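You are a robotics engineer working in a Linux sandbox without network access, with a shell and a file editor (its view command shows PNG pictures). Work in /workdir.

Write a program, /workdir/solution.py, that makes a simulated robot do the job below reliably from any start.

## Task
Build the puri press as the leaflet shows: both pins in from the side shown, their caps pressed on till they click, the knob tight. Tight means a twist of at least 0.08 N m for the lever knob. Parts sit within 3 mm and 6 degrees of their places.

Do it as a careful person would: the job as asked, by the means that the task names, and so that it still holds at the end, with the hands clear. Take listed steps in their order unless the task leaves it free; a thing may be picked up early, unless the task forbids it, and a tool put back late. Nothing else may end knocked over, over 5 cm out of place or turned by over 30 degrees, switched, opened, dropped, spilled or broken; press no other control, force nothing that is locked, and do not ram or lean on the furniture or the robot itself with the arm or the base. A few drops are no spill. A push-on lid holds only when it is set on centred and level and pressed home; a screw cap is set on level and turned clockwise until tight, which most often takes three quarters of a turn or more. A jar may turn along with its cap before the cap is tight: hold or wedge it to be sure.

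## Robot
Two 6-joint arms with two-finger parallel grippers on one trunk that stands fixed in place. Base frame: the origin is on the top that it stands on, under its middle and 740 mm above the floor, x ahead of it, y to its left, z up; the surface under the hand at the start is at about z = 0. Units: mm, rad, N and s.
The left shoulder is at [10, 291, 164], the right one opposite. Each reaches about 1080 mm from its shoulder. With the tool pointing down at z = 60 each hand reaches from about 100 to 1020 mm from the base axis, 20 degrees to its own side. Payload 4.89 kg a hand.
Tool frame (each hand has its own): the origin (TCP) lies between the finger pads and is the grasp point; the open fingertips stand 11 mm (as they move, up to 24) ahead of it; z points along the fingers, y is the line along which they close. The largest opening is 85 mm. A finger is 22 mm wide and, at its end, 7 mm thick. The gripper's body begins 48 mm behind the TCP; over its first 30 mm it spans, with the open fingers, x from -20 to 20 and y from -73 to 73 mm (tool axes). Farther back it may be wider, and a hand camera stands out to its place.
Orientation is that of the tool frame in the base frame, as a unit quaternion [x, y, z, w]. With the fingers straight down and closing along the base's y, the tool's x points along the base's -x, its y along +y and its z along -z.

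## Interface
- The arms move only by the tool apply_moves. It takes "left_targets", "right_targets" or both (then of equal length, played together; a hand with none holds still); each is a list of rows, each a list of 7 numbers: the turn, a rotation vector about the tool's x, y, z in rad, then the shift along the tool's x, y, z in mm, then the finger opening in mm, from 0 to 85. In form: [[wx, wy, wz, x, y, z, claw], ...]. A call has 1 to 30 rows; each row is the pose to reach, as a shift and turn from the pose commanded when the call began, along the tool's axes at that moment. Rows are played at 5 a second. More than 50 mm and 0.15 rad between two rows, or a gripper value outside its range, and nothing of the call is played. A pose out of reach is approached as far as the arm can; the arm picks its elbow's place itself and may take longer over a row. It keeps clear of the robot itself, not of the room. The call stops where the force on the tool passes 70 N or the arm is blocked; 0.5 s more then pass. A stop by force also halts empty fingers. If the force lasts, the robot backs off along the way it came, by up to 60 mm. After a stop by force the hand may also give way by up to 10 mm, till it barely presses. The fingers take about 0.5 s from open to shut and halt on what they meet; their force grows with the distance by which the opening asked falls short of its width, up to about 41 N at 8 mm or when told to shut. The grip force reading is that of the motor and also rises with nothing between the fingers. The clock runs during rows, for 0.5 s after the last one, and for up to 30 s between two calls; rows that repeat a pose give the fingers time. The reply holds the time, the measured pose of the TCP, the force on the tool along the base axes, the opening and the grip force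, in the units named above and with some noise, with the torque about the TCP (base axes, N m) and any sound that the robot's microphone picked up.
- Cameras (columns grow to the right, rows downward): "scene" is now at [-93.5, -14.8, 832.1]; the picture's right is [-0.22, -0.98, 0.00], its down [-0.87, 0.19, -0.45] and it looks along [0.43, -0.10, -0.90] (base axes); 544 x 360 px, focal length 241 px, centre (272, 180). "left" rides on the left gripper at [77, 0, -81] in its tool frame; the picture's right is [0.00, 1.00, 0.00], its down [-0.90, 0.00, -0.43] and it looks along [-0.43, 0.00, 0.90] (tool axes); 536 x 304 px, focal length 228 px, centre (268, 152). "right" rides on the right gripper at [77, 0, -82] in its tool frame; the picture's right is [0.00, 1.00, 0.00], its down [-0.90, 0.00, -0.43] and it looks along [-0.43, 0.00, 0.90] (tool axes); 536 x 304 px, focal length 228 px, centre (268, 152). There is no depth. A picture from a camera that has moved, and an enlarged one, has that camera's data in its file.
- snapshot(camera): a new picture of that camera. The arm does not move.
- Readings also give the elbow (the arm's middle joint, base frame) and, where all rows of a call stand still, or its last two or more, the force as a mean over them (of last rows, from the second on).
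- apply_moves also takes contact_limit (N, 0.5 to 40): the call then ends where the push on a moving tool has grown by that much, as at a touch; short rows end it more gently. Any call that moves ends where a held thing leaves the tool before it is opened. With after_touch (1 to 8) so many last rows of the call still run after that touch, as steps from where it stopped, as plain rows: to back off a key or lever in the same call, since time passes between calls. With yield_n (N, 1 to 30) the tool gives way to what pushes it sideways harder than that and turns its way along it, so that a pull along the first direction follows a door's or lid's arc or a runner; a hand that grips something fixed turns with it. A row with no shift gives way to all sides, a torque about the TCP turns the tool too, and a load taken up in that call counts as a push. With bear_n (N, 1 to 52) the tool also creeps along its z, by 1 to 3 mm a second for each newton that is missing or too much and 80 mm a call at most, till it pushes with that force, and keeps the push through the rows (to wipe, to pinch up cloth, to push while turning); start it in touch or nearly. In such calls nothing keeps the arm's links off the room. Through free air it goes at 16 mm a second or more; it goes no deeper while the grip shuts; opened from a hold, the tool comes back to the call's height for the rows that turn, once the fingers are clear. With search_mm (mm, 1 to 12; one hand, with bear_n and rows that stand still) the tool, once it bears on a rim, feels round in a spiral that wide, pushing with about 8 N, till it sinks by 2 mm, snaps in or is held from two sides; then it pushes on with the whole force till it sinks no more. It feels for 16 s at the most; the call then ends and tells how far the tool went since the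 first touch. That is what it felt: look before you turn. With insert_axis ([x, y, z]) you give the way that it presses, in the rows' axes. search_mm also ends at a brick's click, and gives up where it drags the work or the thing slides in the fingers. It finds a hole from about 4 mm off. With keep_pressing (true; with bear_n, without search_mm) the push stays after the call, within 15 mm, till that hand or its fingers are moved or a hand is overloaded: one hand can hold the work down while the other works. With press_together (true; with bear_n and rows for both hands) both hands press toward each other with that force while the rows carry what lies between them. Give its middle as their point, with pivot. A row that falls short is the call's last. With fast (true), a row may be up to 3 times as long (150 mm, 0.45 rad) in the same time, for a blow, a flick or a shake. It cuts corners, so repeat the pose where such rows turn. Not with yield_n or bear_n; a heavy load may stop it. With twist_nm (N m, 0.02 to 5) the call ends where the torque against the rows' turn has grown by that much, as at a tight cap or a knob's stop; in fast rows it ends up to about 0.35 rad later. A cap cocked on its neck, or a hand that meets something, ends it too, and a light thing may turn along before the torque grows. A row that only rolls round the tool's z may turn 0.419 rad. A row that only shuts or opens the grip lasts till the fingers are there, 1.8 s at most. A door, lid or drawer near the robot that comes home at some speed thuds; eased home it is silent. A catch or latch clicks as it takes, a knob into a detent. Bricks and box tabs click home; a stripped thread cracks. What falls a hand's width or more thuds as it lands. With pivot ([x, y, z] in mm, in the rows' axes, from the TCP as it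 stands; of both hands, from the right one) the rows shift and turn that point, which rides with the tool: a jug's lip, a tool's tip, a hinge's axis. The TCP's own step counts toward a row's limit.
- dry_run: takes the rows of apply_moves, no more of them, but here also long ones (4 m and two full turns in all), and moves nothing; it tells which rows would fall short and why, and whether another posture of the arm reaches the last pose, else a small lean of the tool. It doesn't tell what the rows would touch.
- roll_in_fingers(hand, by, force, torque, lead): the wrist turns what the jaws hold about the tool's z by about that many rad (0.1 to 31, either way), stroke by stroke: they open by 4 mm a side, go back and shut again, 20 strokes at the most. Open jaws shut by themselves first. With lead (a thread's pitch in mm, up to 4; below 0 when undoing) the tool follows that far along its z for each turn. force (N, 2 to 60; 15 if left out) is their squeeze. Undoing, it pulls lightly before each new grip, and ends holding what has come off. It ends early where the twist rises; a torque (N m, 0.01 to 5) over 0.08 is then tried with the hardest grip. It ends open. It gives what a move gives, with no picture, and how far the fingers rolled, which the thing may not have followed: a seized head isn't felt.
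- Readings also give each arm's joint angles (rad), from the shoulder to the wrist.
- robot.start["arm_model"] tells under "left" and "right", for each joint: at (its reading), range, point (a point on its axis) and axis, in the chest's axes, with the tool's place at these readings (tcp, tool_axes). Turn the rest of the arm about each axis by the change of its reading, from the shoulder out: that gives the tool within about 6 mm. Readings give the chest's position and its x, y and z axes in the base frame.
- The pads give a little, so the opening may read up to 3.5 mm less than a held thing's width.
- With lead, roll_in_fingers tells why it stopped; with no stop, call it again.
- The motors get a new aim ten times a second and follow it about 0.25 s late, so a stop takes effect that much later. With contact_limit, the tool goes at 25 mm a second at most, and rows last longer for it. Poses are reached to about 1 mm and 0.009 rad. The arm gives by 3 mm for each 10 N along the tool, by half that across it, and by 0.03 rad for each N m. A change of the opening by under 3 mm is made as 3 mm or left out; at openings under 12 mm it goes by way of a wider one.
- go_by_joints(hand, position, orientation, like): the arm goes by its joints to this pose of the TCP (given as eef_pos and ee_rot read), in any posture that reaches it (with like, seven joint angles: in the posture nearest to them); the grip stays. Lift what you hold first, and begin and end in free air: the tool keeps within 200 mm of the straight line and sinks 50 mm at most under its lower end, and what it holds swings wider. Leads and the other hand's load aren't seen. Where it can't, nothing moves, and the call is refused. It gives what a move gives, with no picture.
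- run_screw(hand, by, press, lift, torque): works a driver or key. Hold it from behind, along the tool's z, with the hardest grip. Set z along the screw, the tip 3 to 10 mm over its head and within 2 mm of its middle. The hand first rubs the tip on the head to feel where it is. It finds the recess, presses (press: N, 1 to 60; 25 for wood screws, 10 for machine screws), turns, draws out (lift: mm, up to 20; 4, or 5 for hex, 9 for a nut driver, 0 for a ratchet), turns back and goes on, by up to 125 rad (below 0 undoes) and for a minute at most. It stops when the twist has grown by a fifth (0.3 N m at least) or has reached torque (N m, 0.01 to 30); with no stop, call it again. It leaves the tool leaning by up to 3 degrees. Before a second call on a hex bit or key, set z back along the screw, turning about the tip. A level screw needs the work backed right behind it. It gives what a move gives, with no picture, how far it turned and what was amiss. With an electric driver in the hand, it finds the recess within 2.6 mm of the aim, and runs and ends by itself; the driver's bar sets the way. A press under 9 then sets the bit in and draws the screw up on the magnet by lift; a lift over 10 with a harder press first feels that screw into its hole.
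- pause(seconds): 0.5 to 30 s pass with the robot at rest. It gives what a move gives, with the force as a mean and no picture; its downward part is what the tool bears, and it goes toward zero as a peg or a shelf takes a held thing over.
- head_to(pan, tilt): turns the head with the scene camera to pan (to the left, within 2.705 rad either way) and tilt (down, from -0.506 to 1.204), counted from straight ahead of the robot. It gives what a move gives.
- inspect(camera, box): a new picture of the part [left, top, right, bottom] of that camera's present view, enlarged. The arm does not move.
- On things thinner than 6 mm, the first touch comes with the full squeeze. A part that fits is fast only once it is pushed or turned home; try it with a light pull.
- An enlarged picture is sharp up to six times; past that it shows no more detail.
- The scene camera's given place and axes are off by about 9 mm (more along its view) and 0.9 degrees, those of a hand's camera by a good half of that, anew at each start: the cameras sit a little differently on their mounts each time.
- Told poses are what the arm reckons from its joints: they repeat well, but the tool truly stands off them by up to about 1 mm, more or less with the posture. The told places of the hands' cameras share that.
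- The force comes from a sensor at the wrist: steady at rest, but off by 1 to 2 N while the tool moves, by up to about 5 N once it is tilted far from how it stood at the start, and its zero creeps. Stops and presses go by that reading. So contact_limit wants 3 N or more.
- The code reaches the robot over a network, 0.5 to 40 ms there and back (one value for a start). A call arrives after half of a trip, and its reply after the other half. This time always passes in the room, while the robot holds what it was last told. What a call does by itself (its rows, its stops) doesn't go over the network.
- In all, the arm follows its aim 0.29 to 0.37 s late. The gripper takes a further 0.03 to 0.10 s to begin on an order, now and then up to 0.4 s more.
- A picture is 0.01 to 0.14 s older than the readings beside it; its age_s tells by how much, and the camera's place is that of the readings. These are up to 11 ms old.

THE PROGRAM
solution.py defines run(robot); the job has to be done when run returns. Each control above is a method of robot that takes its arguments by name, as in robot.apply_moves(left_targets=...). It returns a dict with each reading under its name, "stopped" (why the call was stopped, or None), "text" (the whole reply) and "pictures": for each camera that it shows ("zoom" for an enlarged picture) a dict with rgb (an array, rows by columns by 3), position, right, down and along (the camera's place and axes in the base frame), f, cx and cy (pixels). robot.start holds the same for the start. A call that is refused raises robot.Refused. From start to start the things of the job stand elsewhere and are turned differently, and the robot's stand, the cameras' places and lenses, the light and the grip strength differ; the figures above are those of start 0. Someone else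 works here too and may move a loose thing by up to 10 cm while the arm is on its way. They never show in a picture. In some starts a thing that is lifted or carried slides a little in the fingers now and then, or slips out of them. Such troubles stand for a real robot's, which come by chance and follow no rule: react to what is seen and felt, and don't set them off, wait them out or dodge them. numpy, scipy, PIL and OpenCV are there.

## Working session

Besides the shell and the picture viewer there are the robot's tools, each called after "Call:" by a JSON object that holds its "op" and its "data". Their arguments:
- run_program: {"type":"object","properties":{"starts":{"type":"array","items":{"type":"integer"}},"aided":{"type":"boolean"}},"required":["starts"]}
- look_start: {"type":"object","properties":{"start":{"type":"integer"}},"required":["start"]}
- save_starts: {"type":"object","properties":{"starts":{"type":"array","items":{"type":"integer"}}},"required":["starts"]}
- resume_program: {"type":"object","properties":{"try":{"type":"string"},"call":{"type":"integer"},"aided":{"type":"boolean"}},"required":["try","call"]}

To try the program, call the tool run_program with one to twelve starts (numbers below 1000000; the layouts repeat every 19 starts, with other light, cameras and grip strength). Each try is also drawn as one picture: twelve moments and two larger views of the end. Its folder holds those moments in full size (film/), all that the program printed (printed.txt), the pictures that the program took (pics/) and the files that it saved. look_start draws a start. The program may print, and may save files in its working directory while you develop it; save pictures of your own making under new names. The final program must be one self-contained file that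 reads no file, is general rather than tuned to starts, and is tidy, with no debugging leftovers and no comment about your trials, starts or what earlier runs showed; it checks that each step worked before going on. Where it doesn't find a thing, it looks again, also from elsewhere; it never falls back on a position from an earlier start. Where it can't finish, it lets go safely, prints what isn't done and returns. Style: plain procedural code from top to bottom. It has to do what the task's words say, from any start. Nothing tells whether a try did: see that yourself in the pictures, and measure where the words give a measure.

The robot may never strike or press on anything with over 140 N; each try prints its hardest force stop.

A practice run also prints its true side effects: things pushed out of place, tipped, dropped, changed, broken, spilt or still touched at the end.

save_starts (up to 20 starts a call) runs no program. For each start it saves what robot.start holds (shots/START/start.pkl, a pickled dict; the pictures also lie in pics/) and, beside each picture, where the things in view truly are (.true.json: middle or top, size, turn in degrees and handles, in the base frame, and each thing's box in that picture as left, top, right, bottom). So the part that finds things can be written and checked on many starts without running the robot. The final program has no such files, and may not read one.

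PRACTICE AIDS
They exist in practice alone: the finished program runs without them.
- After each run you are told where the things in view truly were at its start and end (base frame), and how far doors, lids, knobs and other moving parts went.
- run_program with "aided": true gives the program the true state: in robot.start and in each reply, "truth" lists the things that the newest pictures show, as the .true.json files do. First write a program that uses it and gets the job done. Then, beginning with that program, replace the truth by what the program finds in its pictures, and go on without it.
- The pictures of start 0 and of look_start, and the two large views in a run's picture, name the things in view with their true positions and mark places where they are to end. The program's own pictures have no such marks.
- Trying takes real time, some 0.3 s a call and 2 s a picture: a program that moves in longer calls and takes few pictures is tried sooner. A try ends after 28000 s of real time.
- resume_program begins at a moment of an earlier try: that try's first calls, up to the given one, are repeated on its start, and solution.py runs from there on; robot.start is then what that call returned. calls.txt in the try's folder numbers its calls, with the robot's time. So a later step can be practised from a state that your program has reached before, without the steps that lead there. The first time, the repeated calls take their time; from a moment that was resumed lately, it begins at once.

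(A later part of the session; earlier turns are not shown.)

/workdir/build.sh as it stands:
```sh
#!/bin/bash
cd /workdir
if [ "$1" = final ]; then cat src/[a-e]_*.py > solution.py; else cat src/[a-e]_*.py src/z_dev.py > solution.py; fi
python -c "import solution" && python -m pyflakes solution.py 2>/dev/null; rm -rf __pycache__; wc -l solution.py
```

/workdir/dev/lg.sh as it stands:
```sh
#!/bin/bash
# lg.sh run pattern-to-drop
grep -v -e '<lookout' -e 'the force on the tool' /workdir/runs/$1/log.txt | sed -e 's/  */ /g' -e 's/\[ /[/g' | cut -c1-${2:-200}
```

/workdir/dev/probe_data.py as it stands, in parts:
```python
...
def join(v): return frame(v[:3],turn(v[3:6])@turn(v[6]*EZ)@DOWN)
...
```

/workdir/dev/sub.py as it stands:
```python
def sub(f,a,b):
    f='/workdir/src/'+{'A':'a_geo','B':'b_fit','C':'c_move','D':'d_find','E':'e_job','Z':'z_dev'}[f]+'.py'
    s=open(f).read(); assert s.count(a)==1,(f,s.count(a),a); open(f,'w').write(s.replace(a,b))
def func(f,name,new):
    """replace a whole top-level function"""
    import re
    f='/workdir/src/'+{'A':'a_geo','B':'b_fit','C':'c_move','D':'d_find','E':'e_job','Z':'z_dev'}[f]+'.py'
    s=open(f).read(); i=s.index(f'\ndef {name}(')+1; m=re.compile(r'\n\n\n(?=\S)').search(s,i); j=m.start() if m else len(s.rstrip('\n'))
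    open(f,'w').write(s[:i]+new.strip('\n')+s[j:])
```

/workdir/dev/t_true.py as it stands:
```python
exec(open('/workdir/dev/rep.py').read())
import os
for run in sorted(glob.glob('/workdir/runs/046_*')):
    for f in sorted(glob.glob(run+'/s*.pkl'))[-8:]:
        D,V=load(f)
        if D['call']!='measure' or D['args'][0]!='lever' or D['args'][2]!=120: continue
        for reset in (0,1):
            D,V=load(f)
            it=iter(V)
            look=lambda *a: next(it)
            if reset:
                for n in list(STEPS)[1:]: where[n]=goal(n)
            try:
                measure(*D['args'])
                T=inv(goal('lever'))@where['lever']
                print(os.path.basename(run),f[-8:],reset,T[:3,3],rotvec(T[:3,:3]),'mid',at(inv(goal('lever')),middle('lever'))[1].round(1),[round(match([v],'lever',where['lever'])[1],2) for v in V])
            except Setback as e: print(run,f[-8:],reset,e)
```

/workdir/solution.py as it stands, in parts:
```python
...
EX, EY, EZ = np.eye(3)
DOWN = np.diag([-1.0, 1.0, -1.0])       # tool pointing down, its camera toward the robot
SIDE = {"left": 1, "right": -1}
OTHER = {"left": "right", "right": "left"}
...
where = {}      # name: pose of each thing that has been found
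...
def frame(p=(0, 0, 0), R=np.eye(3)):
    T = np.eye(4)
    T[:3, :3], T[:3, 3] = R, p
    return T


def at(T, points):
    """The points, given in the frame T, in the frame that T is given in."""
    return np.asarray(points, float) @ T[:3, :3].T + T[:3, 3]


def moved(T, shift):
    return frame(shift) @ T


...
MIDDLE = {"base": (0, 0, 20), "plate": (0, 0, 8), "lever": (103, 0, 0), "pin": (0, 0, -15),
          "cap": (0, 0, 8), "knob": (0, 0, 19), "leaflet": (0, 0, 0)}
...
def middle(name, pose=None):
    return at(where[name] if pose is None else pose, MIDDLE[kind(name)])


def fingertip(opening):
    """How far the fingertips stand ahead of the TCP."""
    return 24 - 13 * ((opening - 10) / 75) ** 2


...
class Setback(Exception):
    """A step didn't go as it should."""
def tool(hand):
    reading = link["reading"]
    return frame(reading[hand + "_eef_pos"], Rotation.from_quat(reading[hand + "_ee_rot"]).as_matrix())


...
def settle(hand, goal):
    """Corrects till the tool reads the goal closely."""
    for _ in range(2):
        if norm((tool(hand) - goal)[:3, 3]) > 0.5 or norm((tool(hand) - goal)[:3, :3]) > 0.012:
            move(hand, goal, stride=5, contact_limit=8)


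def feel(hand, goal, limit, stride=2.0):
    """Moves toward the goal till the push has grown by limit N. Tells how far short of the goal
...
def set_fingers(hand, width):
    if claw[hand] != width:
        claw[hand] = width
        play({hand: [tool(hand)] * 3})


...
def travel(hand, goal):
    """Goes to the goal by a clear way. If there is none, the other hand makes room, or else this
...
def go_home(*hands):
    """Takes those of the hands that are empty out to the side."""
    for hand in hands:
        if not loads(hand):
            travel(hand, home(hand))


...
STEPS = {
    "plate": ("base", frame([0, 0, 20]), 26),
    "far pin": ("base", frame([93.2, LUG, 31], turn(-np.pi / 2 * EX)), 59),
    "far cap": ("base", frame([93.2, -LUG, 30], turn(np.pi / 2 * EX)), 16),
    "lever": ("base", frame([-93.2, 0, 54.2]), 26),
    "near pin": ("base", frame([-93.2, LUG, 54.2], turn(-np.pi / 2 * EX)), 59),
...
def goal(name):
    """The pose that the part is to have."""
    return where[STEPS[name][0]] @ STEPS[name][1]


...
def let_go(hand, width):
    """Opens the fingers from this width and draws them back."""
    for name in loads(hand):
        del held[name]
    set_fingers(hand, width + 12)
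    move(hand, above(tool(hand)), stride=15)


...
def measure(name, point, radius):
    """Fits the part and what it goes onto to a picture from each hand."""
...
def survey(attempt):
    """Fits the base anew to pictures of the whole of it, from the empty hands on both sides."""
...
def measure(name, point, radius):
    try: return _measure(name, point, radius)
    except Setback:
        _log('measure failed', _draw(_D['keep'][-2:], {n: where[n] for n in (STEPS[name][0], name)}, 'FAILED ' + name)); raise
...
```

```bash
cd /workdir && for r in 046_start310010 046_start310011 046_start310007 046_start310006; do echo "== $r"; dev/lg.sh $r 215 | grep -v -e '<settle' -e '^ [a-z]' | grep -B6 -A3 '!! build' | cut -c1-215; done
```

```text
== 046_start310010
 322.5 965 <feel right short 7.1 F[0.2 -0.4 0. ]
 331.2 1009 <take_note None ['heard: snap'] FL[2.6 22.3 -0.9] FR[1.1 -15.5 0.9]
 332.2 1015 <squeeze True FL[2.7 13.2 -1.6] FR[0.7 -7.1 0.2]
 344.6 1047 check far cap
 344.6 1051 <measure far cap rel [3.42 0.14 0.35] rot [0.06 -0.05 1. ] base [230.02 -46.38 13.96] -6.36 sh [0.37 0.3 0.84 0.73] off 0.24 d021
 344.6 1051 !! check the far cap doesn't sit right
 344.6 1051 !! build the far cap doesn't sit right
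 344.6 1051 build FAR CAP 1
 344.6 1051 overview (0.5,)
 369.4 1104 <take_stock d022
--
 676.7 1840 <feel right short 14.8 F[0.2 0.7 1.3]
 676.7 1840 <lower right height -0.2 F[0.2 0.7 1.3]
 693.3 1870 <identify knob True [268.3 106.3 30.5] z[-0.01 0. 1. ] yaw107.3 sh [0.83 0.81] d047
 693.3 1871 <plan_pick left [268. 106. 47.] z[0.01 -0. -1. ] x[-0.77 0.63 -0.01] rest None dry 227
 697.3 1881 <identify knob True [268.3 106.2 30.7] z[-0.01 0. 1. ] yaw97.9 sh [0.83 0.86 0. ] d048
 697.3 1881 !! pick_up the knob isn't where it was
 697.3 1881 !! build the knob isn't where it was
 697.3 1881 build KNOB 1
 697.3 1881 overview (0.5,)
 719.1 1926 <take_stock d049
== 046_start310011
 337.9 1001 line_up lever
 343.7 1028 <measure lever rel [1. 0.73 51.52] rot [0. 0. -0.01] base [282.49 -1.94 13.44] -0.91 sh [0.6 0.6 0.67 0.4 ] off 0.36 mid 0.2 inhand [0.66 0.42 -1.88] 0.005 d022
 347.3 1042 <measure lever rel [0.26 -0.82 25.13] rot [-0. -0. -0.] base [282.2 -1.17 13.65] -0.64 sh [0.69 0.56 0.75 0.48] off 0.15 mid -1.3 inhand [0.53 -0.17 -1.53] 0.001 d023
 351.5 1052 <feel right short 23.3 F[-1.1 0.3 -2.6]
 351.5 1052 <lower right height 20.3 F[-1.1 0.3 -2.6]
 351.5 1055 <measure lever rel [0.26 -1.26 22.14] rot [-0. 0.03 0.02] base [282.13 -1.58 13.48] -0.79 sh [0.65 0.49 0.74 0.59] off 0.19 mid 0.5 inhand [0.39 -1.34 -3.29] 0.029 d024
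 353.3 1060 !! build the lever caught on its way in
 353.3 1060 build LEVER 1
 353.3 1060 overview (0.5,)
 362.9 1089 <take_stock d025
--
 582.0 1658 <identify knob True [302.6 -277.9 30.9] z[-0.01 -0. 1. ] yaw50.1 sh [0.63 0.89 0.73] d045
 586.5 1666 <feel right short 0.0 F[-1. -0.1 -1. ]
 590.1 1676 lift knob empty [-0.4 -0.3 -0.9] now [-1.5 0.4 1.9]
 592.6 1683 !! take_note the knob slipped out of the fingers
 592.6 1683 !! lift the knob slipped out of the fingers
 592.6 1683 !! pick_up the knob slipped out of the fingers
 592.6 1683 !! build the knob slipped out of the fingers
 592.6 1683 build KNOB 1
 592.6 1683 overview (0.5,)
 609.2 1728 <take_stock d046
== 046_start310007
 111.5 405 <identify plate True [356.2 94.7 20.1] z[-0. -0.01 1. ] yaw0.1 sh [0.77 0.72 0.77] d002
 116.3 410 <feel left short 0.0 F[0. 0. 0.3]
 119.7 419 lift plate empty [0.4 -0.1 0.5] now [0.9 -0.7 0.5]
 122.0 425 !! take_note the plate slipped out of the fingers
 122.0 425 !! lift the plate slipped out of the fingers
 122.0 425 !! pick_up the plate slipped out of the fingers
 122.0 425 !! build the plate slipped out of the fingers
 122.0 425 build PLATE 1
 122.0 425 overview (0.5,)
 141.7 489 <take_stock d003
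--
 458.2 1253 <pick_up opening 15.5 grip 33.8 F[0.3 0.1 -0.7]
 458.2 1253 line_up near pin
 465.6 1278 <measure near pin rel [1. -50.1 4.84] rot [0.01 0. 1. ] base [333.32 -99.9 12.56] -0.15 sh [0.63 0.65 0.82 0.73] off 0.15 inhand [-0.38 0.89 -0.02] 0.002 d032
 471.5 1296 <measure near pin rel [0.63 -0.06 58.66] rot [0.01 0.01 1. ] base [333.45 -100.25 12.85] -0.23 sh [0.59 0.64 0.6 0.83] off 0.27 inhand [-0.54 1.24 0.14] -0.006 d033
 476.1 1305 <feel left short 12.9 F[0. 0.1 -0.2]
 476.1 1309 <measure near pin rel [-0.59 0.04 53.06] rot [-0.02 -0.04 1. ] base [333.15 -100.7 12.75] -0.43 sh [0.63 0.67 0.7 0.75] off 0.20 inhand [-0.44 1.2 -0.12] 0.034 d034
 477.7 1313 !! build the near pin caught on its way in
 477.7 1313 build NEAR PIN 1
 477.7 1313 overview (0.5,)
 486.3 1348 <take_stock d035
== 046_start310006
 316.0 942 <survey base [231.5 49.67 11.15] -0.31 sh [0.5 0.41] d019
 332.1 1003 <identify lever True [198.6 -143.6 18.4] z[-0. 0. 1.] yaw2.9 sh [0.59 0.55] d020
 332.1 1046 <plan_pick right [176. -145. 37.] z[0. -0. -1.] x[-1. -0.05 -0. ] rest None dry 78
 363.7 1067 <identify lever True [198.6 -143.5 18.6] z[-0. 0.01 1. ] yaw2.9 sh [0.59 0.58 0.74] d021
 379.8 1096 <feel right short 6.1 F[0.2 0.4 0.9]
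 381.2 1100 !! pick_up the fingers didn't get down to the lever
 381.2 1100 !! build the fingers didn't get down to the lever
 381.2 1100 build LEVER 1
 381.2 1100 overview (0.5,)
 399.0 1139 <take_stock d022
--
 437.9 1237 <identify lever True [198.5 -143.3 18.8] z[-0. -0. 1.] yaw2.9 sh [0.59 0.59 0.74] d025
 453.6 1260 <feel right short 0.0 F[0.3 0.7 1.3]
 456.0 1267 lift lever empty [-0.2 0.5 0.7] now [0.1 0.1 1. ]
 458.5 1277 !! take_note the lever slipped out of the fingers
 458.5 1277 !! lift the lever slipped out of the fingers
 458.5 1277 !! pick_up the lever slipped out of the fingers
 458.5 1277 !! build the lever slipped out of the fingers
 458.5 1277 build LEVER 2
 458.5 1277 overview (1.0,)
 476.1 1338 <take_stock d026
--
 573.8 1537 <feel right short 3.4 F[-0.5 -1. 2.4]
 573.8 1537 <lower right height 0.4 F[-0.5 -1. 2.4]
 573.8 1539 <measure lever rel [0.15 0.22 0.68] rot [0. 0. 0.] base [231.98 49.23 11.71] -0.40 sh [0.69 0.41 0.81 0.48] off 0.35 mid 0.5 inhand [-0.23 0.4 -0.52] -0.002 d032
 580.2 1548 check lever
 580.2 1552 <measure lever rel [-2.47 0.01 4.7 ] rot [-0.05 0.02 -0. ] base [232.1 49.83 11.04] -0.27 sh [0.49 0.51 0.72 0.55] off 0.30 mid -0.1 d033
 580.2 1552 !! check the lever doesn't sit right
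 580.2 1552 !! build the lever doesn't sit right
 580.2 1552 build LEVER 3
 580.2 1552 overview (0.0,)
 609.7 1606 <take_stock d034
```

```bash
cd /workdir && for r in 046_start310010 046_start310005 046_start310007; do echo "== $r"; dev/lg.sh $r 215 | grep -v -e '<settle' -e '^ [a-z]' | grep -B7 -A6 '<squeeze' | grep -e measure -e feel -e brace -e squeeze -e survey -e snap | cut -c1-200; done; dev/lg.sh 046_start310010 215 | grep survey
```

```text
== 046_start310010
 300.4 881 <measure far cap rel [-0.16 51.16 -0.76] rot [-0. 0. 1.] base [231.2 -50.6 12.65] 0.02 sh [0.69 0.59 0.64 0.73] off 0.31 inhand [-0.9 0.17 0.08] -0.001 d018
 305.7 900 <measure far cap rel [-0.34 -0.75 16.52] rot [0. 0.04 1. ] base [230.93 -50.72 12.67] 0.13 sh [0.65 0.49 0.59 0.77] off 0.16 inhand [-0.95 0.37 0.43] 0.040 d019
 308.1 912 <measure far cap rel [-0.28 -0.14 16.22] rot [-0.01 0. 1. ] base [230.95 -51.07 12.65] 0.24 sh [0.62 0.54 0.6 0.77] off 0.10 inhand [-0.66 0.34 0.38] 0.040 d020
 319.9 952 <feel left short 6.8 F[1.6 1.4 -1.5]
 319.9 952 <brace left [324. 9. 54.] z[-0. -0.53 -0.85] x[-0.01 0.85 -0.53] dry 86
 322.5 965 <feel right short 7.1 F[0.2 -0.4 0. ]
 331.2 1009 <take_note None ['heard: snap'] FL[2.6 22.3 -0.9] FR[1.1 -15.5 0.9]
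 332.2 1015 <squeeze True FL[2.7 13.2 -1.6] FR[0.7 -7.1 0.2]
 344.6 1051 <measure far cap rel [3.42 0.14 0.35] rot [0.06 -0.05 1. ] base [230.02 -46.38 13.96] -6.36 sh [0.37 0.3 0.84 0.73] off 0.24 d021
 560.2 1547 <measure near cap rel [-2.06 51.36 1.17] rot [0.01 -0.02 1. ] base [231.59 -52.59 12.6 ] -1.99 sh [0.69 0.59 0.7 0.74] off 0.40 inhand [-0.65 0.49 -0.55] -0.018 d041
 564.9 1556 <measure near cap rel [0.56 -0.03 16.24] rot [0. -0.02 1. ] base [231.58 -52.57 12.62] -1.97 sh [0.64 0.52 0.73 0.72] off 0.23 inhand [-0.5 0.69 -0.55] -0.032 d042
 575.3 1585 <feel left short 6.2 F[1.3 1.9 -1.4]
 575.3 1585 <brace left [141. 11. 78.] z[-0.01 -0.53 -0.85] x[0.03 0.85 -0.53] dry 161
 577.9 1596 <feel right short 7.4 F[0.2 0.3 0.7]
 588.7 1641 <take_note None ['heard: snap'] FL[-0.4 27.5 3.1] FR[-0.8 -18.2 6.5]
 589.8 1645 <squeeze True FL[0.2 12.1 0.3] FR[0.4 -4.2 2.7]
 606.0 1689 <measure near cap rel [-0.16 0.24 1.26] rot [0.03 0.05 1. ] base [230.66 -54.57 12.94] 0.56 sh [0.83 0.62 0.77 0.72] off 0.34 d043
 628.3 1730 <survey base [230.13 -54.53 12.42] 0.59 sh [0.68 0.54] d044
== 046_start310005
 382.2 991 <measure far cap rel [0.55 50.3 -0.1 ] rot [0. -0.04 1. ] base [281.79 -1.22 11.51] 0.13 sh [0.6 0.62 0.65 0.67] off 0.48 inhand [-0.34 -0.69 -1.14] -0.035 d024
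 387.3 1008 <measure far cap rel [0.52 -0.2 16.42] rot [-0. -0. 1.] base [281.61 -1.15 11.72] 0.19 sh [0.6 0.52 0.66 0.69] off 0.16 inhand [-0.62 -0.7 -1.04] -0.039 d025
 399.3 1047 <feel left short 5.0 F[0.5 -0.1 0.2]
 399.3 1047 <brace left [374. 58. 54.] z[0. -0.52 -0.85] x[-0. 0.85 -0.52] dry 102
 401.6 1054 <feel right short 8.0 F[-0.2 -0.1 0.4]
 409.8 1095 <take_note None ['heard: snap'] FL[-1.8 20.7 0.5] FR[-1.2 -19.1 5. ]
 410.9 1099 <squeeze True FL[0.7 14.4 2.1] FR[-0.6 -8.3 3.4]
 423.1 1134 <measure far cap rel [0.13 0.87 1.25] rot [0.02 -0.04 1. ] base [282.17 -3.49 11.86] -2.30 sh [0.54 0.61 0.82 0.66] off 0.41 d026
 442.9 1173 <survey base [282.62 -2.95 11.45] -2.41 sh [0.47 0.42] d027
 593.9 1534 <measure near cap rel [1.71 53.12 -1.03] rot [0.01 0. 1. ] base [282.89 -2.95 11.49] -2.37 sh [0.7 0.67 0.69 0.76] off 0.35 inhand [-0.65 -0.53 -1.18] 0.002 d043
 599.2 1549 <measure near cap rel [0.56 0.28 16.81] rot [0.01 -0. 1. ] base [282.48 -2.82 11.69] -2.45 sh [0.7 0.53 0.69 0.65] off 0.26 inhand [-0.65 -0.14 -1.23] 0.000 d044
 610.5 1582 <feel left short 7.3 F[-0.4 -0.3 0. ]
 610.5 1582 <brace left [193. 61. 77.] z[-0.02 -0.52 -0.85] x[0.03 0.85 -0.52] dry 167
 613.0 1589 <feel right short 7.2 F[0.3 0.5 0. ]
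 620.2 1621 <take_note None ['heard: snap'] FL[0.6 23.3 3.4] FR[-2.3 -15.7 5.8]
 621.2 1625 <squeeze True FL[0.4 9.3 1.4] FR[-0.4 -5.3 3.3]
 634.3 1658 <measure near cap rel [0.09 0.05 0.99] rot [0.01 0.02 1. ] base [282.47 -4.09 11.93] -1.21 sh [0.69 0.72 0.76 0.73] off 0.48 d045
 652.8 1692 <survey base [282.17 -3.98 11.44] -1.13 sh [0.52 0.46] d046
== 046_start310007
 329.6 924 <measure far cap rel [2.22 50.01 1.29] rot [-0.01 0.01 1. ] base [332.42 -99.48 12.77] -0.07 sh [0.67 0.59 0.65 0.79] off 0.37 inhand [-0.99 -0.86 -0.82] 0.003 d020
 334.5 940 <measure far cap rel [-0.19 0. 15.66] rot [0. -0. 1.] base [332.59 -99.69 12.88] -0.02 sh [0.64 0.48 0.68 0.79] off 0.25 inhand [-0.62 -0.95 -0.87] 0.004 d021
 343.1 970 <feel left short 6.1 F[1.5 1.4 0.4]
 343.1 970 <brace left [426. -41. 55.] z[-0.01 -0.52 -0.85] x[-0. 0.85 -0.52] dry 83
 346.7 983 <feel right short 1.4 F[0.4 -0.8 -1.4]
 350.7 1000 <take_note None ['heard: snap'] FL[-0.2 14.6 1.6] FR[-1.3 -12.6 2.7]
 351.7 1004 <squeeze True FL[0.1 9.2 0.9] FR[-1.3 -8.4 2.2]
 360.2 1033 <measure far cap rel [-0.09 -0.38 1.45] rot [-0. 0.04 1. ] base [332.81 -99.64 13.02] -0.18 sh [0.66 0.67 0.81 0.81] off 0.41 d022
 378.3 1067 <survey base [332.97 -99.99 12.41] -0.32 sh [0.63 0.61] d023
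 576.2 1552 <measure near cap rel [-0.29 52.43 0.2 ] rot [0.01 -0.03 1. ] base [333.22 -100.16 12.88] -0.36 sh [0.73 0.55 0.69 0.8 ] off 0.30 inhand [-0.63 -0.75 -0.82] -0.021 d044
 580.9 1566 <measure near cap rel [0.05 -0.09 16.26] rot [-0. -0. 1.] base [333.06 -99.88 12.84] -0.28 sh [0.72 0.46 0.7 0.78] off 0.30 inhand [-0.78 -0.83 -0.47] -0.026 d045
 590.0 1597 <feel left short 5.6 F[1. 2. 0.4]
 590.0 1597 <brace left [240. -40. 80.] z[0. -0.52 -0.85] x[0.01 0.85 -0.52] dry 151
 593.5 1612 <feel right short 2.0 F[0.4 -0.7 -0.3]
 597.4 1629 <take_note None ['heard: snap'] FL[1.4 15. 2.2] FR[0. -12.6 3.6]
 598.4 1633 <squeeze True FL[1.2 11.9 1.7] FR[0.1 -9.2 4.4]
 617.7 1680 <measure near cap rel [0.09 0.2 1.43] rot [0. 0.03 1. ] base [332.95 -100.35 12.91] 0.22 sh [0.65 0.58 0.78 0.81] off 0.21 d046
 636.7 1715 <survey base [332.78 -100.46 12.29] 0.26 sh [0.59 0.6 ] d047
 383.4 1134 <survey base [231.27 -52.72 12.12] -1.99 sh [0.55 0.64] d023
 407.9 1187 <survey base [231.12 -52.72 12.1 ] -1.97 sh [0.55 0.59] d025
 628.3 1730 <survey base [230.13 -54.53 12.42] 0.59 sh [0.68 0.54] d044
 733.0 1951 <survey base [230.08 -54.71 12.17] 0.60 sh [0.61 0.61] d050
 971.1 2413 <survey base [230.07 -54.67 12.06] 0.57 sh [0.59 0.6 ] d056
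1010.3 2477 <survey base [230.04 -54.59 11.88] 0.61 sh [0.55 0.65] d059
```

```bash
cd /workdir && cat > /tmp/ed.py <<'EOF'
exec(open('/workdir/dev/sub.py').read())
func('E','true_up','''
def askew(name):
    """Whether plate or lever has swung off its place; on the lever, the knob's stud counts too."""
    points = [MIDDLE[name], STEPS["knob"][1][:3, 3] * (name == "lever")]
    return (norm((at(where[name], points) - at(goal(name), points))[:, :2], axis=1) > (2, 2.7)).any()


def true_up(attempt):
    """Looks over the whole press. Plate and lever have play in their hinges; one that sits off
    its place is taken by its bar and set right."""
    survey(attempt)
    for name in STEPS:
        where[name] = goal(name)
    for name, tips in (("plate", (15, 0, 12)), ("lever", (108, 0, -4))):
        measure(name, middle("base") + 20 * EZ, 120)
        if askew(name):
            hand = list(SIDE)[attempt % 2]
            T, right = (pose @ frame(tips + fingertip(17) * EZ, DOWN) for pose in (where[name], goal(name)))
            go_home(OTHER[hand])
            set_fingers(hand, 32)
            travel(hand, moved(T, 60 * EZ))
            if not feel(hand, T, 6, 4):
                settle(hand, T)
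                set_fingers(hand, 0)
                feel(hand, moved(right, (tool(hand) - right)[2, 3] * EZ), 6, 1)
            let_go(hand, 20)
            raise Setback(f"the {name} sat askew")
''')
EOF
python /tmp/ed.py && sed -i 's/^                for n in list(STEPS)\[1:\]: where\[n\]=goal(n)/                for n in list(STEPS)[1:]: where[n]=goal(n)/; s/for reset in (0,1)/for reset in (1,)/; s/,\x27mid\x27,/,askew("lever"),"end",at(inv(goal("lever"))@where["lever"],[205.4,0,8]).round(1),"mid",/' dev/t_true.py && python dev/t_true.py | sed 's/np.float64//g'; ./build.sh final; grep -n -i -e "dev" -e "truth" -e "pickle" -e "open(" -e "start [0-9]" solution.py
```

```text
046_start310005 s054.pkl 1 [ 0.03 -1.44  1.15] [ 0.02 -0.    0.02] False end [205.4   1.7   9.5] mid 0.2 [(0.42), (0.66)]
046_start310005 s057.pkl 1 [ 0.06 -0.8   0.07] [ 0.01 -0.    0.02] False end [205.4   2.5   8.3] mid 0.9 [(0.73), (0.78)]
046_start310006 s064.pkl 1 [-1.51 -0.88 -0.03] [ 0.02 -0.   -0.01] True end [203.8  -3.5   8.7] mid -2.1 [(0.73), (0.66)]
046_start310006 s067.pkl 1 [ 0.05 -0.25 -0.08] [ 0. -0.  0.] False end [205.4   0.7   8.9] mid 0.2 [(0.77), (0.76)]
046_start310007 s055.pkl 1 [-1.11 -0.71  0.2 ] [ 0.02 -0.    0.  ] False end [204.3  -0.5   8.5] mid -0.5 [(0.75), (0.84)]
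046_start310008 s046.pkl 1 [-1.56 -0.98 -0.23] [ 0.01 -0.    0.  ] False end [203.8  -0.1   7.9] mid -0.5 [(0.82), (0.81)]
046_start310010 s058.pkl 1 [ 0.17 -0.66  0.16] [ 0.01 -0.   -0.02] True end [205.5  -5.    8.2] mid -2.8 [(0.78), (0.71)]
046_start310010 s061.pkl 1 [-0.56 -0.9   0.2 ] [0. 0. 0.] False end [204.8  -0.9   8. ] mid -0.9 [(0.82), (0.78)]
046_start310011 s055.pkl 1 [-0.98 -0.82  0.17] [ 0.05  0.   -0.02] True end [204.4  -5.2   7.7] mid -2.8 [(0.71), (0.74)]
046_start310011 s058.pkl 1 [ 0.46 -1.22  0.25] [ 0.03 -0.    0.  ] False end [205.8  -1.    8.6] mid -1.0 [(0.65), (0.72)]
1618 solution.py
```

Call:
{"op": "run_program", "data": {"starts": [420001,420002,420003,420004,420005,420006,420007,420008,420009,420010,420011,420012], "aided": false}}

```text
start 420001: the program ran to its end; ended at 843 s after 568 calls; force stops 0; side effects: none; picture: runs/047_start420001/film.png
truly, at the start (base frame, mm): press plate middle [250.0, 145.0, 25.0], turned -8.0 degrees; press lever middle [243.0, -205.0, 33.0], turned -90.0 degrees; hinge pin middle [137.0, 193.0, 26.0], turned -85.0 degrees; hinge pin middle [137.0, 89.0, 26.0], turned -85.0 degrees; lever knob middle [262.0, -330.0, 28.0], turned 12.0 degrees; puri press leaflet middle [513.0, -59.0, 133.0], turned -90.0 degrees; red chutney pot middle [428.0, 421.0, 26.0], turned -90.0 degrees; press base middle [232.0, -50.0, 45.0], turned -90.0 degrees; small bamboo board middle [240.0, -50.0, 13.0], turned -90.0 degrees
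truly, at the end (base frame, mm): press plate middle [245.0, -51.0, 45.0], turned -90.0 degrees; press lever middle [242.0, -50.0, 71.0], turned -90.0 degrees; hinge pin middle [324.0, -49.0, 42.0], turned 180.0 degrees; hinge pin middle [138.0, -48.0, 65.0], turned 0.0 degrees; lever knob middle [343.0, -50.0, 90.0], turned 154.0 degrees; pin cap middle [138.0, -81.0, 65.0], turned 0.0 degrees; pin cap middle [324.0, -82.0, 42.0], turned 0.0 degrees; green chutney pot middle [428.0, 499.0, 26.0], turned -90.0 degrees; red chutney pot middle [428.0, 421.0, 26.0], turned -90.0 degrees; platter middle [350.0, 460.0, 6.0], turned -90.0 degrees; egg pakoda middle [344.0, 421.0, 25.0], turned -60.0 degrees
The press is built.

start 420002: the program ran to its end; ended at 892 s after 524 calls; force stops 0; side effects: none; picture: runs/047_start420002/film.png
truly, at the start (base frame, mm): press plate middle [319.0, 195.0, 25.0], turned -90.0 degrees; press lever middle [280.0, -149.0, 33.0], turned -90.0 degrees; hinge pin middle [187.0, 243.0, 26.0], turned -85.0 degrees; hinge pin middle [187.0, 139.0, 26.0], turned -85.0 degrees; lever knob middle [303.0, -277.0, 28.0], turned 57.0 degrees; pin cap middle [199.0, -233.0, 28.0], turned 0.0 degrees; pin cap middle [259.0, -233.0, 28.0], turned 0.0 degrees; puri press leaflet middle [557.0, -46.0, 133.0], turned -90.0 degrees; press base middle [282.0, 0.0, 45.0], turned -90.0 degrees; red chutney pot middle [478.0, 471.0, 26.0], turned -90.0 degrees; small bamboo board middle [290.0, 0.0, 13.0], turned -90.0 degrees
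truly, at the end (base frame, mm): press plate middle [296.0, -2.0, 45.0], turned -91.0 degrees; press lever middle [293.0, -2.0, 71.0], turned -91.0 degrees; hinge pin middle [189.0, 2.0, 65.0], turned 180.0 degrees; hinge pin middle [375.0, 0.0, 42.0], turned 179.0 degrees; lever knob middle [394.0, -4.0, 90.0], turned 89.0 degrees; pin cap middle [188.0, -31.0, 66.0], turned -1.0 degrees; pin cap middle [375.0, -34.0, 42.0], turned 179.0 degrees; green chutney pot middle [478.0, 549.0, 26.0], turned -90.0 degrees; red chutney pot middle [478.0, 471.0, 26.0], turned -90.0 degrees; egg pakoda middle [394.0, 549.0, 25.0], turned -130.0 degrees; egg pakoda middle [394.0, 471.0, 25.0], turned -60.0 degrees; platter middle [400.0, 510.0, 6.0], turned -90.0 degrees; egg pakoda middle [318.0, 471.0, 25.0], turned 160.0 degrees
Setback: the lever caught on its way in.
Setback: the lever sat askew.
The press is built.

start 420003: the program ran to its end; ended at 907 s after 561 calls; force stops 0; side effects: none; picture: runs/047_start420003/film.png
truly, at the start (base frame, mm): press plate middle [374.0, 200.0, 25.0], turned 17.0 degrees; press lever middle [362.0, -161.0, 33.0], turned -105.0 degrees; hinge pin middle [237.0, 243.0, 26.0], turned -85.0 degrees; hinge pin middle [237.0, 139.0, 26.0], turned -85.0 degrees; lever knob middle [537.0, -268.0, 16.0], turned 108.0 degrees; puri press leaflet middle [608.0, -5.0, 133.0], turned -91.0 degrees; red chutney pot middle [528.0, 471.0, 26.0], turned -90.0 degrees; egg pakoda middle [444.0, 471.0, 25.0], turned -60.0 degrees; press base middle [332.0, 0.0, 45.0], turned -90.0 degrees; small bamboo board middle [340.0, 0.0, 13.0], turned -90.0 degrees; egg pakoda middle [368.0, 471.0, 25.0], turned 160.0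 degrees; green chutney pot middle [528.0, 549.0, 26.0], turned -90.0 degrees; platter middle [450.0, 510.0, 6.0], turned -90.0 degrees
truly, at the end (base frame, mm): press plate middle [346.0, 0.0, 45.0], turned -90.0 degrees; press lever middle [342.0, -1.0, 71.0], turned -90.0 degrees; hinge pin middle [425.0, 2.0, 42.0], turned 0.0 degrees; hinge pin middle [239.0, 2.0, 66.0], turned -1.0 degrees; lever knob middle [444.0, 0.0, 90.0], turned -139.0 degrees; pin cap middle [238.0, -31.0, 66.0], turned -1.0 degrees; pin cap middle [425.0, -31.0, 42.0], turned 0.0 degrees; green chutney pot middle [528.0, 549.0, 26.0], turned -90.0 degrees; red chutney pot middle [528.0, 471.0, 26.0], turned -90.0 degrees; egg pakoda middle [444.0, 471.0, 25.0], turned -60.0 degrees; platter middle [450.0, 510.0, 6.0], turned -90.0 degrees; egg pakoda middle [368.0, 471.0, 25.0], turned 160.0 degrees
The press is built.

start 420004: the program ran to its end; ended at 875 s after 512 calls; force stops 0; side effects: none; picture: runs/047_start420004/film.png
truly, at the start (base frame, mm): press plate middle [319.0, 195.0, 25.0], turned -90.0 degrees; press lever middle [293.0, -155.0, 33.0], turned -90.0 degrees; hinge pin middle [187.0, 243.0, 26.0], turned -85.0 degrees; hinge pin middle [187.0, 139.0, 26.0], turned -85.0 degrees; lever knob middle [305.0, -221.0, 28.0], turned 56.0 degrees; puri press leaflet middle [546.0, 29.0, 133.0], turned -88.0 degrees; red chutney pot middle [478.0, 471.0, 26.0], turned -90.0 degrees; press base middle [282.0, 0.0, 45.0], turned -90.0 degrees; small bamboo board middle [290.0, 0.0, 13.0], turned -90.0 degrees; egg pakoda middle [394.0, 471.0, 25.0], turned -60.0 degrees; egg pakoda middle [318.0, 471.0, 25.0], turned 160.0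 degrees; platter middle [400.0, 510.0, 6.0], turned -90.0 degrees; green chutney pot middle [478.0, 549.0, 26.0], turned -90.0 degrees
truly, at the end (base frame, mm): press plate middle [295.0, -1.0, 45.0], turned -91.0 degrees; press lever middle [291.0, 0.0, 71.0], turned -90.0 degrees; hinge pin middle [187.0, 3.0, 66.0], turned -1.0 degrees; lever knob middle [392.0, 0.0, 90.0], turned 82.0 degrees; pin cap middle [187.0, -30.0, 66.0], turned -1.0 degrees; pin cap middle [373.0, -33.0, 42.0], turned -1.0 degrees; green chutney pot middle [478.0, 549.0, 26.0], turned -90.0 degrees; red chutney pot middle [478.0, 471.0, 26.0], turned -90.0 degrees; egg pakoda middle [394.0, 471.0, 25.0], turned -60.0 degrees; platter middle [400.0, 510.0, 6.0], turned -90.0 degrees
Setback: the lever sat askew.
The press is built.

start 420005: the program ran to its end; ended at 889 s after 542 calls; force stops 0; side effects: none; picture: runs/047_start420005/film.png
truly, at the start (base frame, mm): press plate middle [269.0, 195.0, 25.0], turned -90.0 degrees; press lever middle [243.0, -155.0, 33.0], turned -90.0 degrees; hinge pin middle [137.0, 243.0, 26.0], turned -85.0 degrees; hinge pin middle [137.0, 139.0, 26.0], turned -85.0 degrees; lever knob middle [308.0, -266.0, 28.0], turned 91.0 degrees; puri press leaflet middle [496.0, 44.0, 133.0], turned -90.0 degrees
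truly, at the end (base frame, mm): press plate middle [244.0, -2.0, 45.0], turned -90.0 degrees; press lever middle [240.0, -3.0, 71.0], turned -90.0 degrees; hinge pin middle [323.0, 0.0, 42.0], turned -12.0 degrees; hinge pin middle [137.0, 0.0, 66.0], turned -2.0 degrees; lever knob middle [341.0, -3.0, 90.0], turned 142.0 degrees; pin cap middle [136.0, -33.0, 66.0], turned -1.0 degrees; pin cap middle [323.0, -33.0, 42.0], turned 0.0 degrees; green chutney pot middle [428.0, 549.0, 26.0], turned -90.0 degrees; red chutney pot middle [428.0, 471.0, 26.0], turned -90.0 degrees; egg pakoda middle [344.0, 471.0, 25.0], turned -60.0 degrees; platter middle [350.0, 510.0, 6.0], turned -90.0 degrees
Setback: the plate caught on its way in.
Setback: the lever slipped out of the fingers.
The press is built.

start 420006: the program ran to its end; ended at 892 s after 614 calls; force stops 0; side effects: none; picture: runs/047_start420006/film.png
truly, at the start (base frame, mm): press plate middle [269.0, 245.0, 25.0], turned -90.0 degrees; press lever middle [243.0, -105.0, 33.0], turned -90.0 degrees; hinge pin middle [137.0, 189.0, 26.0], turned -85.0 degrees; lever knob middle [329.0, -161.0, 28.0], turned -16.0 degrees; puri press leaflet middle [493.0, 119.0, 133.0], turned -91.0 degrees; red chutney pot middle [428.0, 521.0, 26.0], turned -90.0 degrees; egg pakoda middle [344.0, 521.0, 25.0], turned -60.0 degrees; green chutney pot middle [428.0, 599.0, 26.0], turned -90.0 degrees; egg pakoda middle [268.0, 521.0, 25.0], turned 160.0 degrees; platter middle [350.0, 560.0, 6.0], turned -90.0 degrees; egg pakoda middle [344.0, 599.0, 25.0], turned -130.0 degrees; press base middle [232.0, 50.0, 45.0], turned -90.0 degrees
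truly, at the end (base frame, mm): press plate middle [244.0, 49.0, 45.0], turned -91.0 degrees; press lever middle [240.0, 49.0, 71.0], turned -91.0 degrees; hinge pin middle [137.0, 54.0, 66.0], turned -3.0 degrees; hinge pin middle [324.0, 50.0, 42.0], turned 179.0 degrees; lever knob middle [341.0, 47.0, 90.0], turned 17.0 degrees; pin cap middle [323.0, 17.0, 42.0], turned -1.0 degrees; pin cap middle [136.0, 21.0, 66.0], turned -179.0 degrees; red chutney pot middle [428.0, 521.0, 26.0], turned -90.0 degrees; green chutney pot middle [428.0, 599.0, 26.0], turned -90.0 degrees; egg pakoda middle [344.0, 599.0, 25.0], turned -130.0 degrees; egg pakoda middle [344.0, 521.0, 25.0], turned -60.0 degrees; platter middle [350.0, 560.0, 6.0], turned -90.0 degrees
Setback: the plate slipped out of the fingers.
The press is built.

start 420007: the program ran to its end; ended at 802 s after 470 calls; force stops 0; side effects: none; picture: runs/047_start420007/film.png
truly, at the start (base frame, mm): press plate middle [369.0, 245.0, 25.0], turned -90.0 degrees; press lever middle [343.0, -105.0, 33.0], turned -90.0 degrees; hinge pin middle [237.0, 293.0, 26.0], turned -85.0 degrees; hinge pin middle [237.0, 189.0, 26.0], turned -85.0 degrees; lever knob middle [407.0, -232.0, 28.0], turned 98.0 degrees; pin cap middle [249.0, -183.0, 28.0], turned 0.0 degrees; red chutney pot middle [528.0, 521.0, 26.0], turned -90.0 degrees; egg pakoda middle [444.0, 521.0, 25.0], turned -60.0 degrees; green chutney pot middle [528.0, 599.0, 26.0], turned -90.0 degrees; platter middle [450.0, 560.0, 6.0], turned -90.0 degrees; egg pakoda middle [368.0, 521.0, 25.0], turned 160.0 degrees; puri press leaflet middle [606.0, 90.0, 133.0], turned -91.0 degrees
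truly, at the end (base frame, mm): press plate middle [346.0, 48.0, 45.0], turned -91.0 degrees; press lever middle [342.0, 47.0, 71.0], turned -91.0 degrees; hinge pin middle [239.0, 53.0, 65.0], turned -174.0 degrees; hinge pin middle [425.0, 48.0, 42.0], turned -178.0 degrees; lever knob middle [443.0, 46.0, 90.0], turned 145.0 degrees; pin cap middle [238.0, 20.0, 66.0], turned -3.0 degrees; pin cap middle [424.0, 15.0, 42.0], turned -1.0 degrees; red chutney pot middle [528.0, 521.0, 26.0], turned -90.0 degrees; green chutney pot middle [528.0, 599.0, 26.0], turned -90.0 degrees; egg pakoda middle [444.0, 521.0, 25.0], turned -60.0 degrees; platter middle [450.0, 560.0, 6.0], turned -90.0 degrees
The press is built.

start 420008: the program ran to its end; ended at 823 s after 572 calls; force stops 0; side effects: none; picture: runs/047_start420008/film.png
truly, at the start (base frame, mm): press plate middle [269.0, 245.0, 25.0], turned -90.0 degrees; press lever middle [243.0, -105.0, 33.0], turned -90.0 degrees; hinge pin middle [137.0, 189.0, 26.0], turned -85.0 degrees; lever knob middle [374.0, -237.0, 28.0], turned -3.0 degrees; pin cap middle [149.0, -183.0, 28.0], turned 0.0 degrees; pin cap middle [209.0, -183.0, 28.0], turned 0.0 degrees; puri press leaflet middle [516.0, -6.0, 133.0], turned -90.0 degrees; red chutney pot middle [428.0, 521.0, 26.0], turned -90.0 degrees; egg pakoda middle [344.0, 521.0, 25.0], turned -60.0 degrees; green chutney pot middle [428.0, 599.0, 26.0], turned -90.0 degrees
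truly, at the end (base frame, mm): press plate middle [246.0, 47.0, 45.0], turned -91.0 degrees; press lever middle [242.0, 46.0, 71.0], turned -91.0 degrees; hinge pin middle [139.0, 52.0, 66.0], turned -1.0 degrees; lever knob middle [343.0, 44.0, 90.0], turned 39.0 degrees; pin cap middle [138.0, 18.0, 66.0], turned -1.0 degrees; pin cap middle [325.0, 15.0, 42.0], turned 179.0 degrees; green chutney pot middle [428.0, 599.0, 26.0], turned -90.0 degrees; red chutney pot middle [428.0, 521.0, 26.0], turned -90.0 degrees; egg pakoda middle [344.0, 599.0, 25.0], turned -130.0 degrees; egg pakoda middle [344.0, 521.0, 25.0], turned -60.0 degrees; platter middle [350.0, 560.0, 6.0], turned -90.0 degrees
The press is built.

start 420009: the program ran to its end; ended at 831 s after 507 calls; force stops 0; side effects: none; picture: runs/047_start420009/film.png
truly, at the start (base frame, mm): press plate middle [377.0, 269.0, 25.0], turned -84.0 degrees; press lever middle [343.0, -105.0, 33.0], turned -90.0 degrees; hinge pin middle [237.0, 293.0, 26.0], turned -85.0 degrees; hinge pin middle [237.0, 189.0, 26.0], turned -85.0 degrees; lever knob middle [354.0, -226.0, 28.0], turned 143.0 degrees; pin cap middle [249.0, -183.0, 28.0], turned 0.0 degrees; pin cap middle [309.0, -183.0, 28.0], turned 0.0 degrees; puri press leaflet middle [590.0, 101.0, 133.0], turned -89.0 degrees; press base middle [332.0, 50.0, 45.0], turned -90.0 degrees; small bamboo board middle [340.0, 50.0, 13.0], turned -90.0 degrees; red chutney pot middle [528.0, 521.0, 26.0], turned -90.0 degrees; egg pakoda middle [444.0, 521.0, 25.0], turned -60.0 degrees; egg pakoda middle [368.0, 521.0, 25.0], turned 160.0 degrees; platter middle [450.0, 560.0, 6.0], turned -90.0 degrees
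truly, at the end (base frame, mm): press plate middle [346.0, 48.0, 45.0], turned -92.0 degrees; press lever middle [342.0, 49.0, 71.0], turned -91.0 degrees; hinge pin middle [239.0, 53.0, 66.0], turned -3.0 degrees; hinge pin middle [425.0, 48.0, 42.0], turned -4.0 degrees; lever knob middle [443.0, 46.0, 90.0], turned 163.0 degrees; pin cap middle [238.0, 20.0, 66.0], turned -3.0 degrees; pin cap middle [425.0, 15.0, 42.0], turned 179.0 degrees; red chutney pot middle [528.0, 521.0, 26.0], turned -90.0 degrees; green chutney pot middle [528.0, 599.0, 26.0], turned -90.0 degrees; egg pakoda middle [444.0, 599.0, 25.0], turned -130.0 degrees; egg pakoda middle [444.0, 521.0, 25.0], turned -60.0 degrees; platter middle [450.0, 560.0, 6.0], turned -90.0 degrees; egg pakoda middle [368.0, 599.0, 25.0], turned 90.0 degrees; egg pakoda middle [368.0, 521.0, 25.0], turned 160.0 degrees
Setback: the plate isn't where it was.
The press is built.

start 420010: the program ran to its end; ended at 832 s after 526 calls; force stops 0; side effects: none; picture: runs/047_start420010/film.png
truly, at the start (base frame, mm): press plate middle [269.0, 195.0, 25.0], turned -90.0 degrees; press lever middle [195.0, -150.0, 33.0], turned 112.0 degrees; hinge pin middle [137.0, 243.0, 26.0], turned -85.0 degrees; hinge pin middle [137.0, 139.0, 26.0], turned -85.0 degrees; lever knob middle [356.0, -245.0, 28.0], turned 7.0 degrees; puri press leaflet middle [515.0, -28.0, 133.0], turned -90.0 degrees; red chutney pot middle [428.0, 471.0, 26.0], turned -90.0 degrees; egg pakoda middle [344.0, 471.0, 25.0], turned -60.0 degrees; green chutney pot middle [428.0, 549.0, 26.0], turned -90.0 degrees; platter middle [350.0, 510.0, 6.0], turned -90.0 degrees; egg pakoda middle [268.0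, 471.0, 25.0], turned 160.0 degrees
truly, at the end (base frame, mm): press plate middle [246.0, -1.0, 45.0], turned -91.0 degrees; press lever middle [241.0, 0.0, 71.0], turned -90.0 degrees; hinge pin middle [138.0, 2.0, 66.0], turned 179.0 degrees; hinge pin middle [325.0, 1.0, 42.0], turned -179.0 degrees; lever knob middle [342.0, 1.0, 90.0], turned 37.0 degrees; pin cap middle [324.0, -32.0, 42.0], turned 0.0 degrees; pin cap middle [138.0, -31.0, 66.0], turned 1.0 degrees; green chutney pot middle [428.0, 549.0, 26.0], turned -90.0 degrees; red chutney pot middle [428.0, 471.0, 26.0], turned -90.0 degrees; egg pakoda middle [344.0, 471.0, 25.0], turned -60.0 degrees; platter middle [350.0, 510.0, 6.0], turned -90.0 degrees
Setback: the plate caught on its way in.
The press is built.

start 420011: the program ran to its end; ended at 811 s after 491 calls; force stops 0; side effects: none; picture: runs/047_start420011/film.png
truly, at the start (base frame, mm): press plate middle [369.0, 145.0, 25.0], turned -90.0 degrees; press lever middle [312.0, -197.0, 34.0], turned 89.0 degrees; hinge pin middle [237.0, 193.0, 26.0], turned -67.0 degrees; hinge pin middle [237.0, 89.0, 26.0], turned -98.0 degrees; lever knob middle [467.0, -314.0, 28.0], turned 162.0 degrees; pin cap middle [249.0, -283.0, 28.0], turned 0.0 degrees; pin cap middle [309.0, -283.0, 28.0], turned 0.0 degrees; puri press leaflet middle [599.0, -16.0, 133.0], turned -89.0 degrees; red chutney pot middle [528.0, 421.0, 26.0], turned -90.0 degrees; press base middle [332.0, -50.0, 45.0], turned -90.0 degrees; small bamboo board middle [340.0, -50.0, 13.0], turned -90.0 degrees; egg pakoda middle [444.0, 421.0, 25.0], turned -60.0 degrees; egg pakoda middle [368.0, 421.0, 25.0], turned 160.0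 degrees; platter middle [450.0, 460.0, 6.0], turned -90.0 degrees; green chutney pot middle [528.0, 499.0, 26.0], turned -90.0 degrees
truly, at the end (base frame, mm): press plate middle [344.0, -52.0, 45.0], turned -92.0 degrees; press lever middle [340.0, -51.0, 71.0], turned -91.0 degrees; hinge pin middle [423.0, -52.0, 42.0], turned 178.0 degrees; hinge pin middle [237.0, -45.0, 66.0], turned 178.0 degrees; lever knob middle [441.0, -53.0, 90.0], turned -166.0 degrees; pin cap middle [235.0, -78.0, 66.0], turned -2.0 degrees; pin cap middle [422.0, -86.0, 42.0], turned -2.0 degrees; green chutney pot middle [528.0, 499.0, 26.0], turned -90.0 degrees; egg pakoda middle [444.0, 499.0, 25.0], turned -130.0 degrees; egg pakoda middle [368.0, 499.0, 25.0], turned 90.0 degrees; red chutney pot middle [528.0, 421.0, 26.0], turned -90.0 degrees; egg pakoda middle [444.0, 421.0, 25.0], turned -60.0 degrees; platter middle [450.0, 460.0, 6.0], turned -90.0 degrees; egg pakoda middle [368.0, 421.0, 25.0], turned 160.0 degrees
Setback: the far cap doesn't sit right.
The press is built.

start 420012: the program ran to its end; ended at 878 s after 495 calls; force stops 0; side effects: none; picture: runs/047_start420012/film.png
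truly, at the start (base frame, mm): press plate middle [369.0, 195.0, 25.0], turned -90.0 degrees; press lever middle [343.0, -155.0, 33.0], turned -90.0 degrees; hinge pin middle [237.0, 243.0, 26.0], turned -85.0 degrees; hinge pin middle [237.0, 139.0, 26.0], turned -85.0 degrees; lever knob middle [341.0, -275.0, 28.0], turned -95.0 degrees; puri press leaflet middle [610.0, -2.0, 133.0], turned -92.0 degrees; red chutney pot middle [528.0, 471.0, 26.0], turned -90.0 degrees; egg pakoda middle [444.0, 471.0, 25.0], turned -60.0 degrees; egg pakoda middle [368.0, 471.0, 25.0], turned 160.0 degrees; press base middle [332.0, 0.0, 45.0], turned -90.0 degrees; platter middle [450.0, 510.0, 6.0], turned -90.0 degrees
truly, at the end (base frame, mm): press plate middle [346.0, -1.0, 45.0], turned -90.0 degrees; press lever middle [342.0, -1.0, 71.0], turned -90.0 degrees; hinge pin middle [425.0, 1.0, 42.0], turned -180.0 degrees; hinge pin middle [239.0, 2.0, 66.0], turned 0.0 degrees; lever knob middle [443.0, 0.0, 90.0], turned -73.0 degrees; pin cap middle [238.0, -31.0, 66.0], turned 0.0 degrees; pin cap middle [425.0, -32.0, 42.0], turned 0.0 degrees; green chutney pot middle [528.0, 549.0, 26.0], turned -90.0 degrees; egg pakoda middle [444.0, 549.0, 25.0], turned -130.0 degrees; red chutney pot middle [528.0, 471.0, 26.0], turned -90.0 degrees; egg pakoda middle [444.0, 471.0, 25.0], turned -60.0 degrees; egg pakoda middle [368.0, 549.0, 25.0], turned 90.0 degrees; platter middle [450.0, 510.0, 6.0], turned -90.0 degrees; egg pakoda middle [368.0, 471.0, 25.0], turned 160.0 degrees
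Setback: the plate isn't where it was.
The press is built.
```

```bash
cd /workdir && cp solution.py dev/final_v2.py && rm -rf dev/src_v2 && cp -r src dev/src_v2 && cat > dev/verify.py <<'EOF'
import numpy as np
# plate, lever, knob, near pin, far pin, near cap, far cap (true ends, as told)
R={420001:[(245,-51,45),(242,-50,71),(343,-50,90),(138,-48,65),(324,-49,42),(138,-81,65),(324,-82,42)],
420002:[(296,-2,45),(293,-2,71),(394,-4,90),(189,2,65),(375,0,42),(188,-31,66),(375,-34,42)],
420003:[(346,0,45),(342,-1,71),(444,0,90),(239,2,66),(425,2,42),(238,-31,66),(425,-31,42)],
420004:[(295,-1,45),(291,0,71),(392,0,90),(187,3,66),None,(187,-30,66),(373,-33,42)],
420005:[(244,-2,45),(240,-3,71),(341,-3,90),(137,0,66),(323,0,42),(136,-33,66),(323,-33,42)],
420006:[(244,49,45),(240,49,71),(341,47,90),(137,54,66),(324,50,42),(136,21,66),(323,17,42)],
420007:[(346,48,45),(342,47,71),(443,46,90),(239,53,65),(425,48,42),(238,20,66),(424,15,42)],
420008:[(246,47,45),(242,46,71),(343,44,90),(139,52,66),None,(138,18,66),(325,15,42)],
420009:[(346,48,45),(342,49,71),(443,46,90),(239,53,66),(425,48,42),(238,20,66),(425,15,42)],
420010:[(246,-1,45),(241,0,71),(342,1,90),(138,2,66),(325,1,42),(138,-31,66),(324,-32,42)],
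420011:[(344,-52,45),(340,-51,71),(441,-53,90),(237,-45,66),(423,-52,42),(235,-78,66),(422,-86,42)],
420012:[(346,-1,45),(342,-1,71),(443,0,90),(239,2,66),(425,1,42),(238,-31,66),(425,-32,42)]}
N=np.array([(13.5,0,45),(10.4,0,71),(112,0,90),(-93.2,2,66),(93.2,2,42.5),(-93.2,-31,66),(93.2,-31,42.5)])
def check(R):
  for s,P in R.items():
    ok=[i for i in range(3,7) if P[i]]; A=N[ok,:2]; B=np.array([P[i] for i in ok],float)[:,:2]
    a,b=A-A.mean(0),B-B.mean(0); t=np.arctan2((a[:,0]*b[:,1]-a[:,1]*b[:,0]).sum(),(a*b).sum()); M=np.array([[np.cos(t),-np.sin(t)],[np.sin(t),np.cos(t)]]); c=B.mean(0)-M@A.mean(0)
    print(s,f'yaw {np.degrees(t):5.1f}',' '.join('  - ' if p is None else f"{np.linalg.norm(np.r_[M@n[:2]+c,n[2]]-p):4.1f}" for n,p in zip(N,P)))
if __name__=='__main__': check(R)
EOF
python dev/verify.py; ls runs/047_start420004/pics | tail -6; cat > dev/ends.py <<'EOF'
import sys,glob,cv2,numpy as np
ims=[]
for r in sorted(glob.glob('/workdir/runs/'+sys.argv[1]+'*')):
    f=sorted(glob.glob(r+'/pics/*.png')+glob.glob(r+'/pics/*.jpg'))[-2]
    im=cv2.resize(cv2.imread(f),(536,304)); cv2.putText(im,r[-6:],(4,16),0,0.55,(0,255,255),2); ims.append(im)
while len(ims)%3: ims.append(ims[0]*0)
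cv2.imwrite('/workdir/pics/m.png',np.vstack([np.hstack(ims[i:i+3]) for i in range(0,len(ims),3)]))
EOF
python dev/ends.py 047
```

```text
420001 yaw  -0.3  0.6  0.8  1.1  1.0  0.6  1.0  0.5
420002 yaw  -0.8  0.8  0.9  1.2  1.0  0.7  0.3  0.8
420003 yaw  -0.0  0.7  1.0  0.2  0.4  0.5  0.5  0.5
420004 yaw  -0.9  1.2  0.7  2.3  0.2   -   0.3  0.5
420005 yaw  -0.0  0.7  1.0  1.2  0.4  0.5  0.5  0.5
420006 yaw  -1.2  0.7  1.0  1.4  0.2  0.7  0.5  0.5
420007 yaw  -1.5  0.6  1.2  1.0  1.0  0.5  0.1  0.5
420008 yaw  -1.1  0.6  1.6  2.0  0.5   -   0.6  0.6
420009 yaw  -1.5  0.4  0.9  1.2  0.0  0.6  0.1  0.7
420010 yaw  -0.3  1.2  0.9  2.5  0.1  0.7  0.1  0.6
420011 yaw  -2.3  1.0  0.3  2.4  0.2  0.7  0.5  0.8
420012 yaw  -0.3  0.8  0.5  1.4  0.4  0.5  0.5  0.5
552_zoom.json
552_zoom.png
553_zoom.json
553_zoom.png
554_zoom.json
554_zoom.png
```

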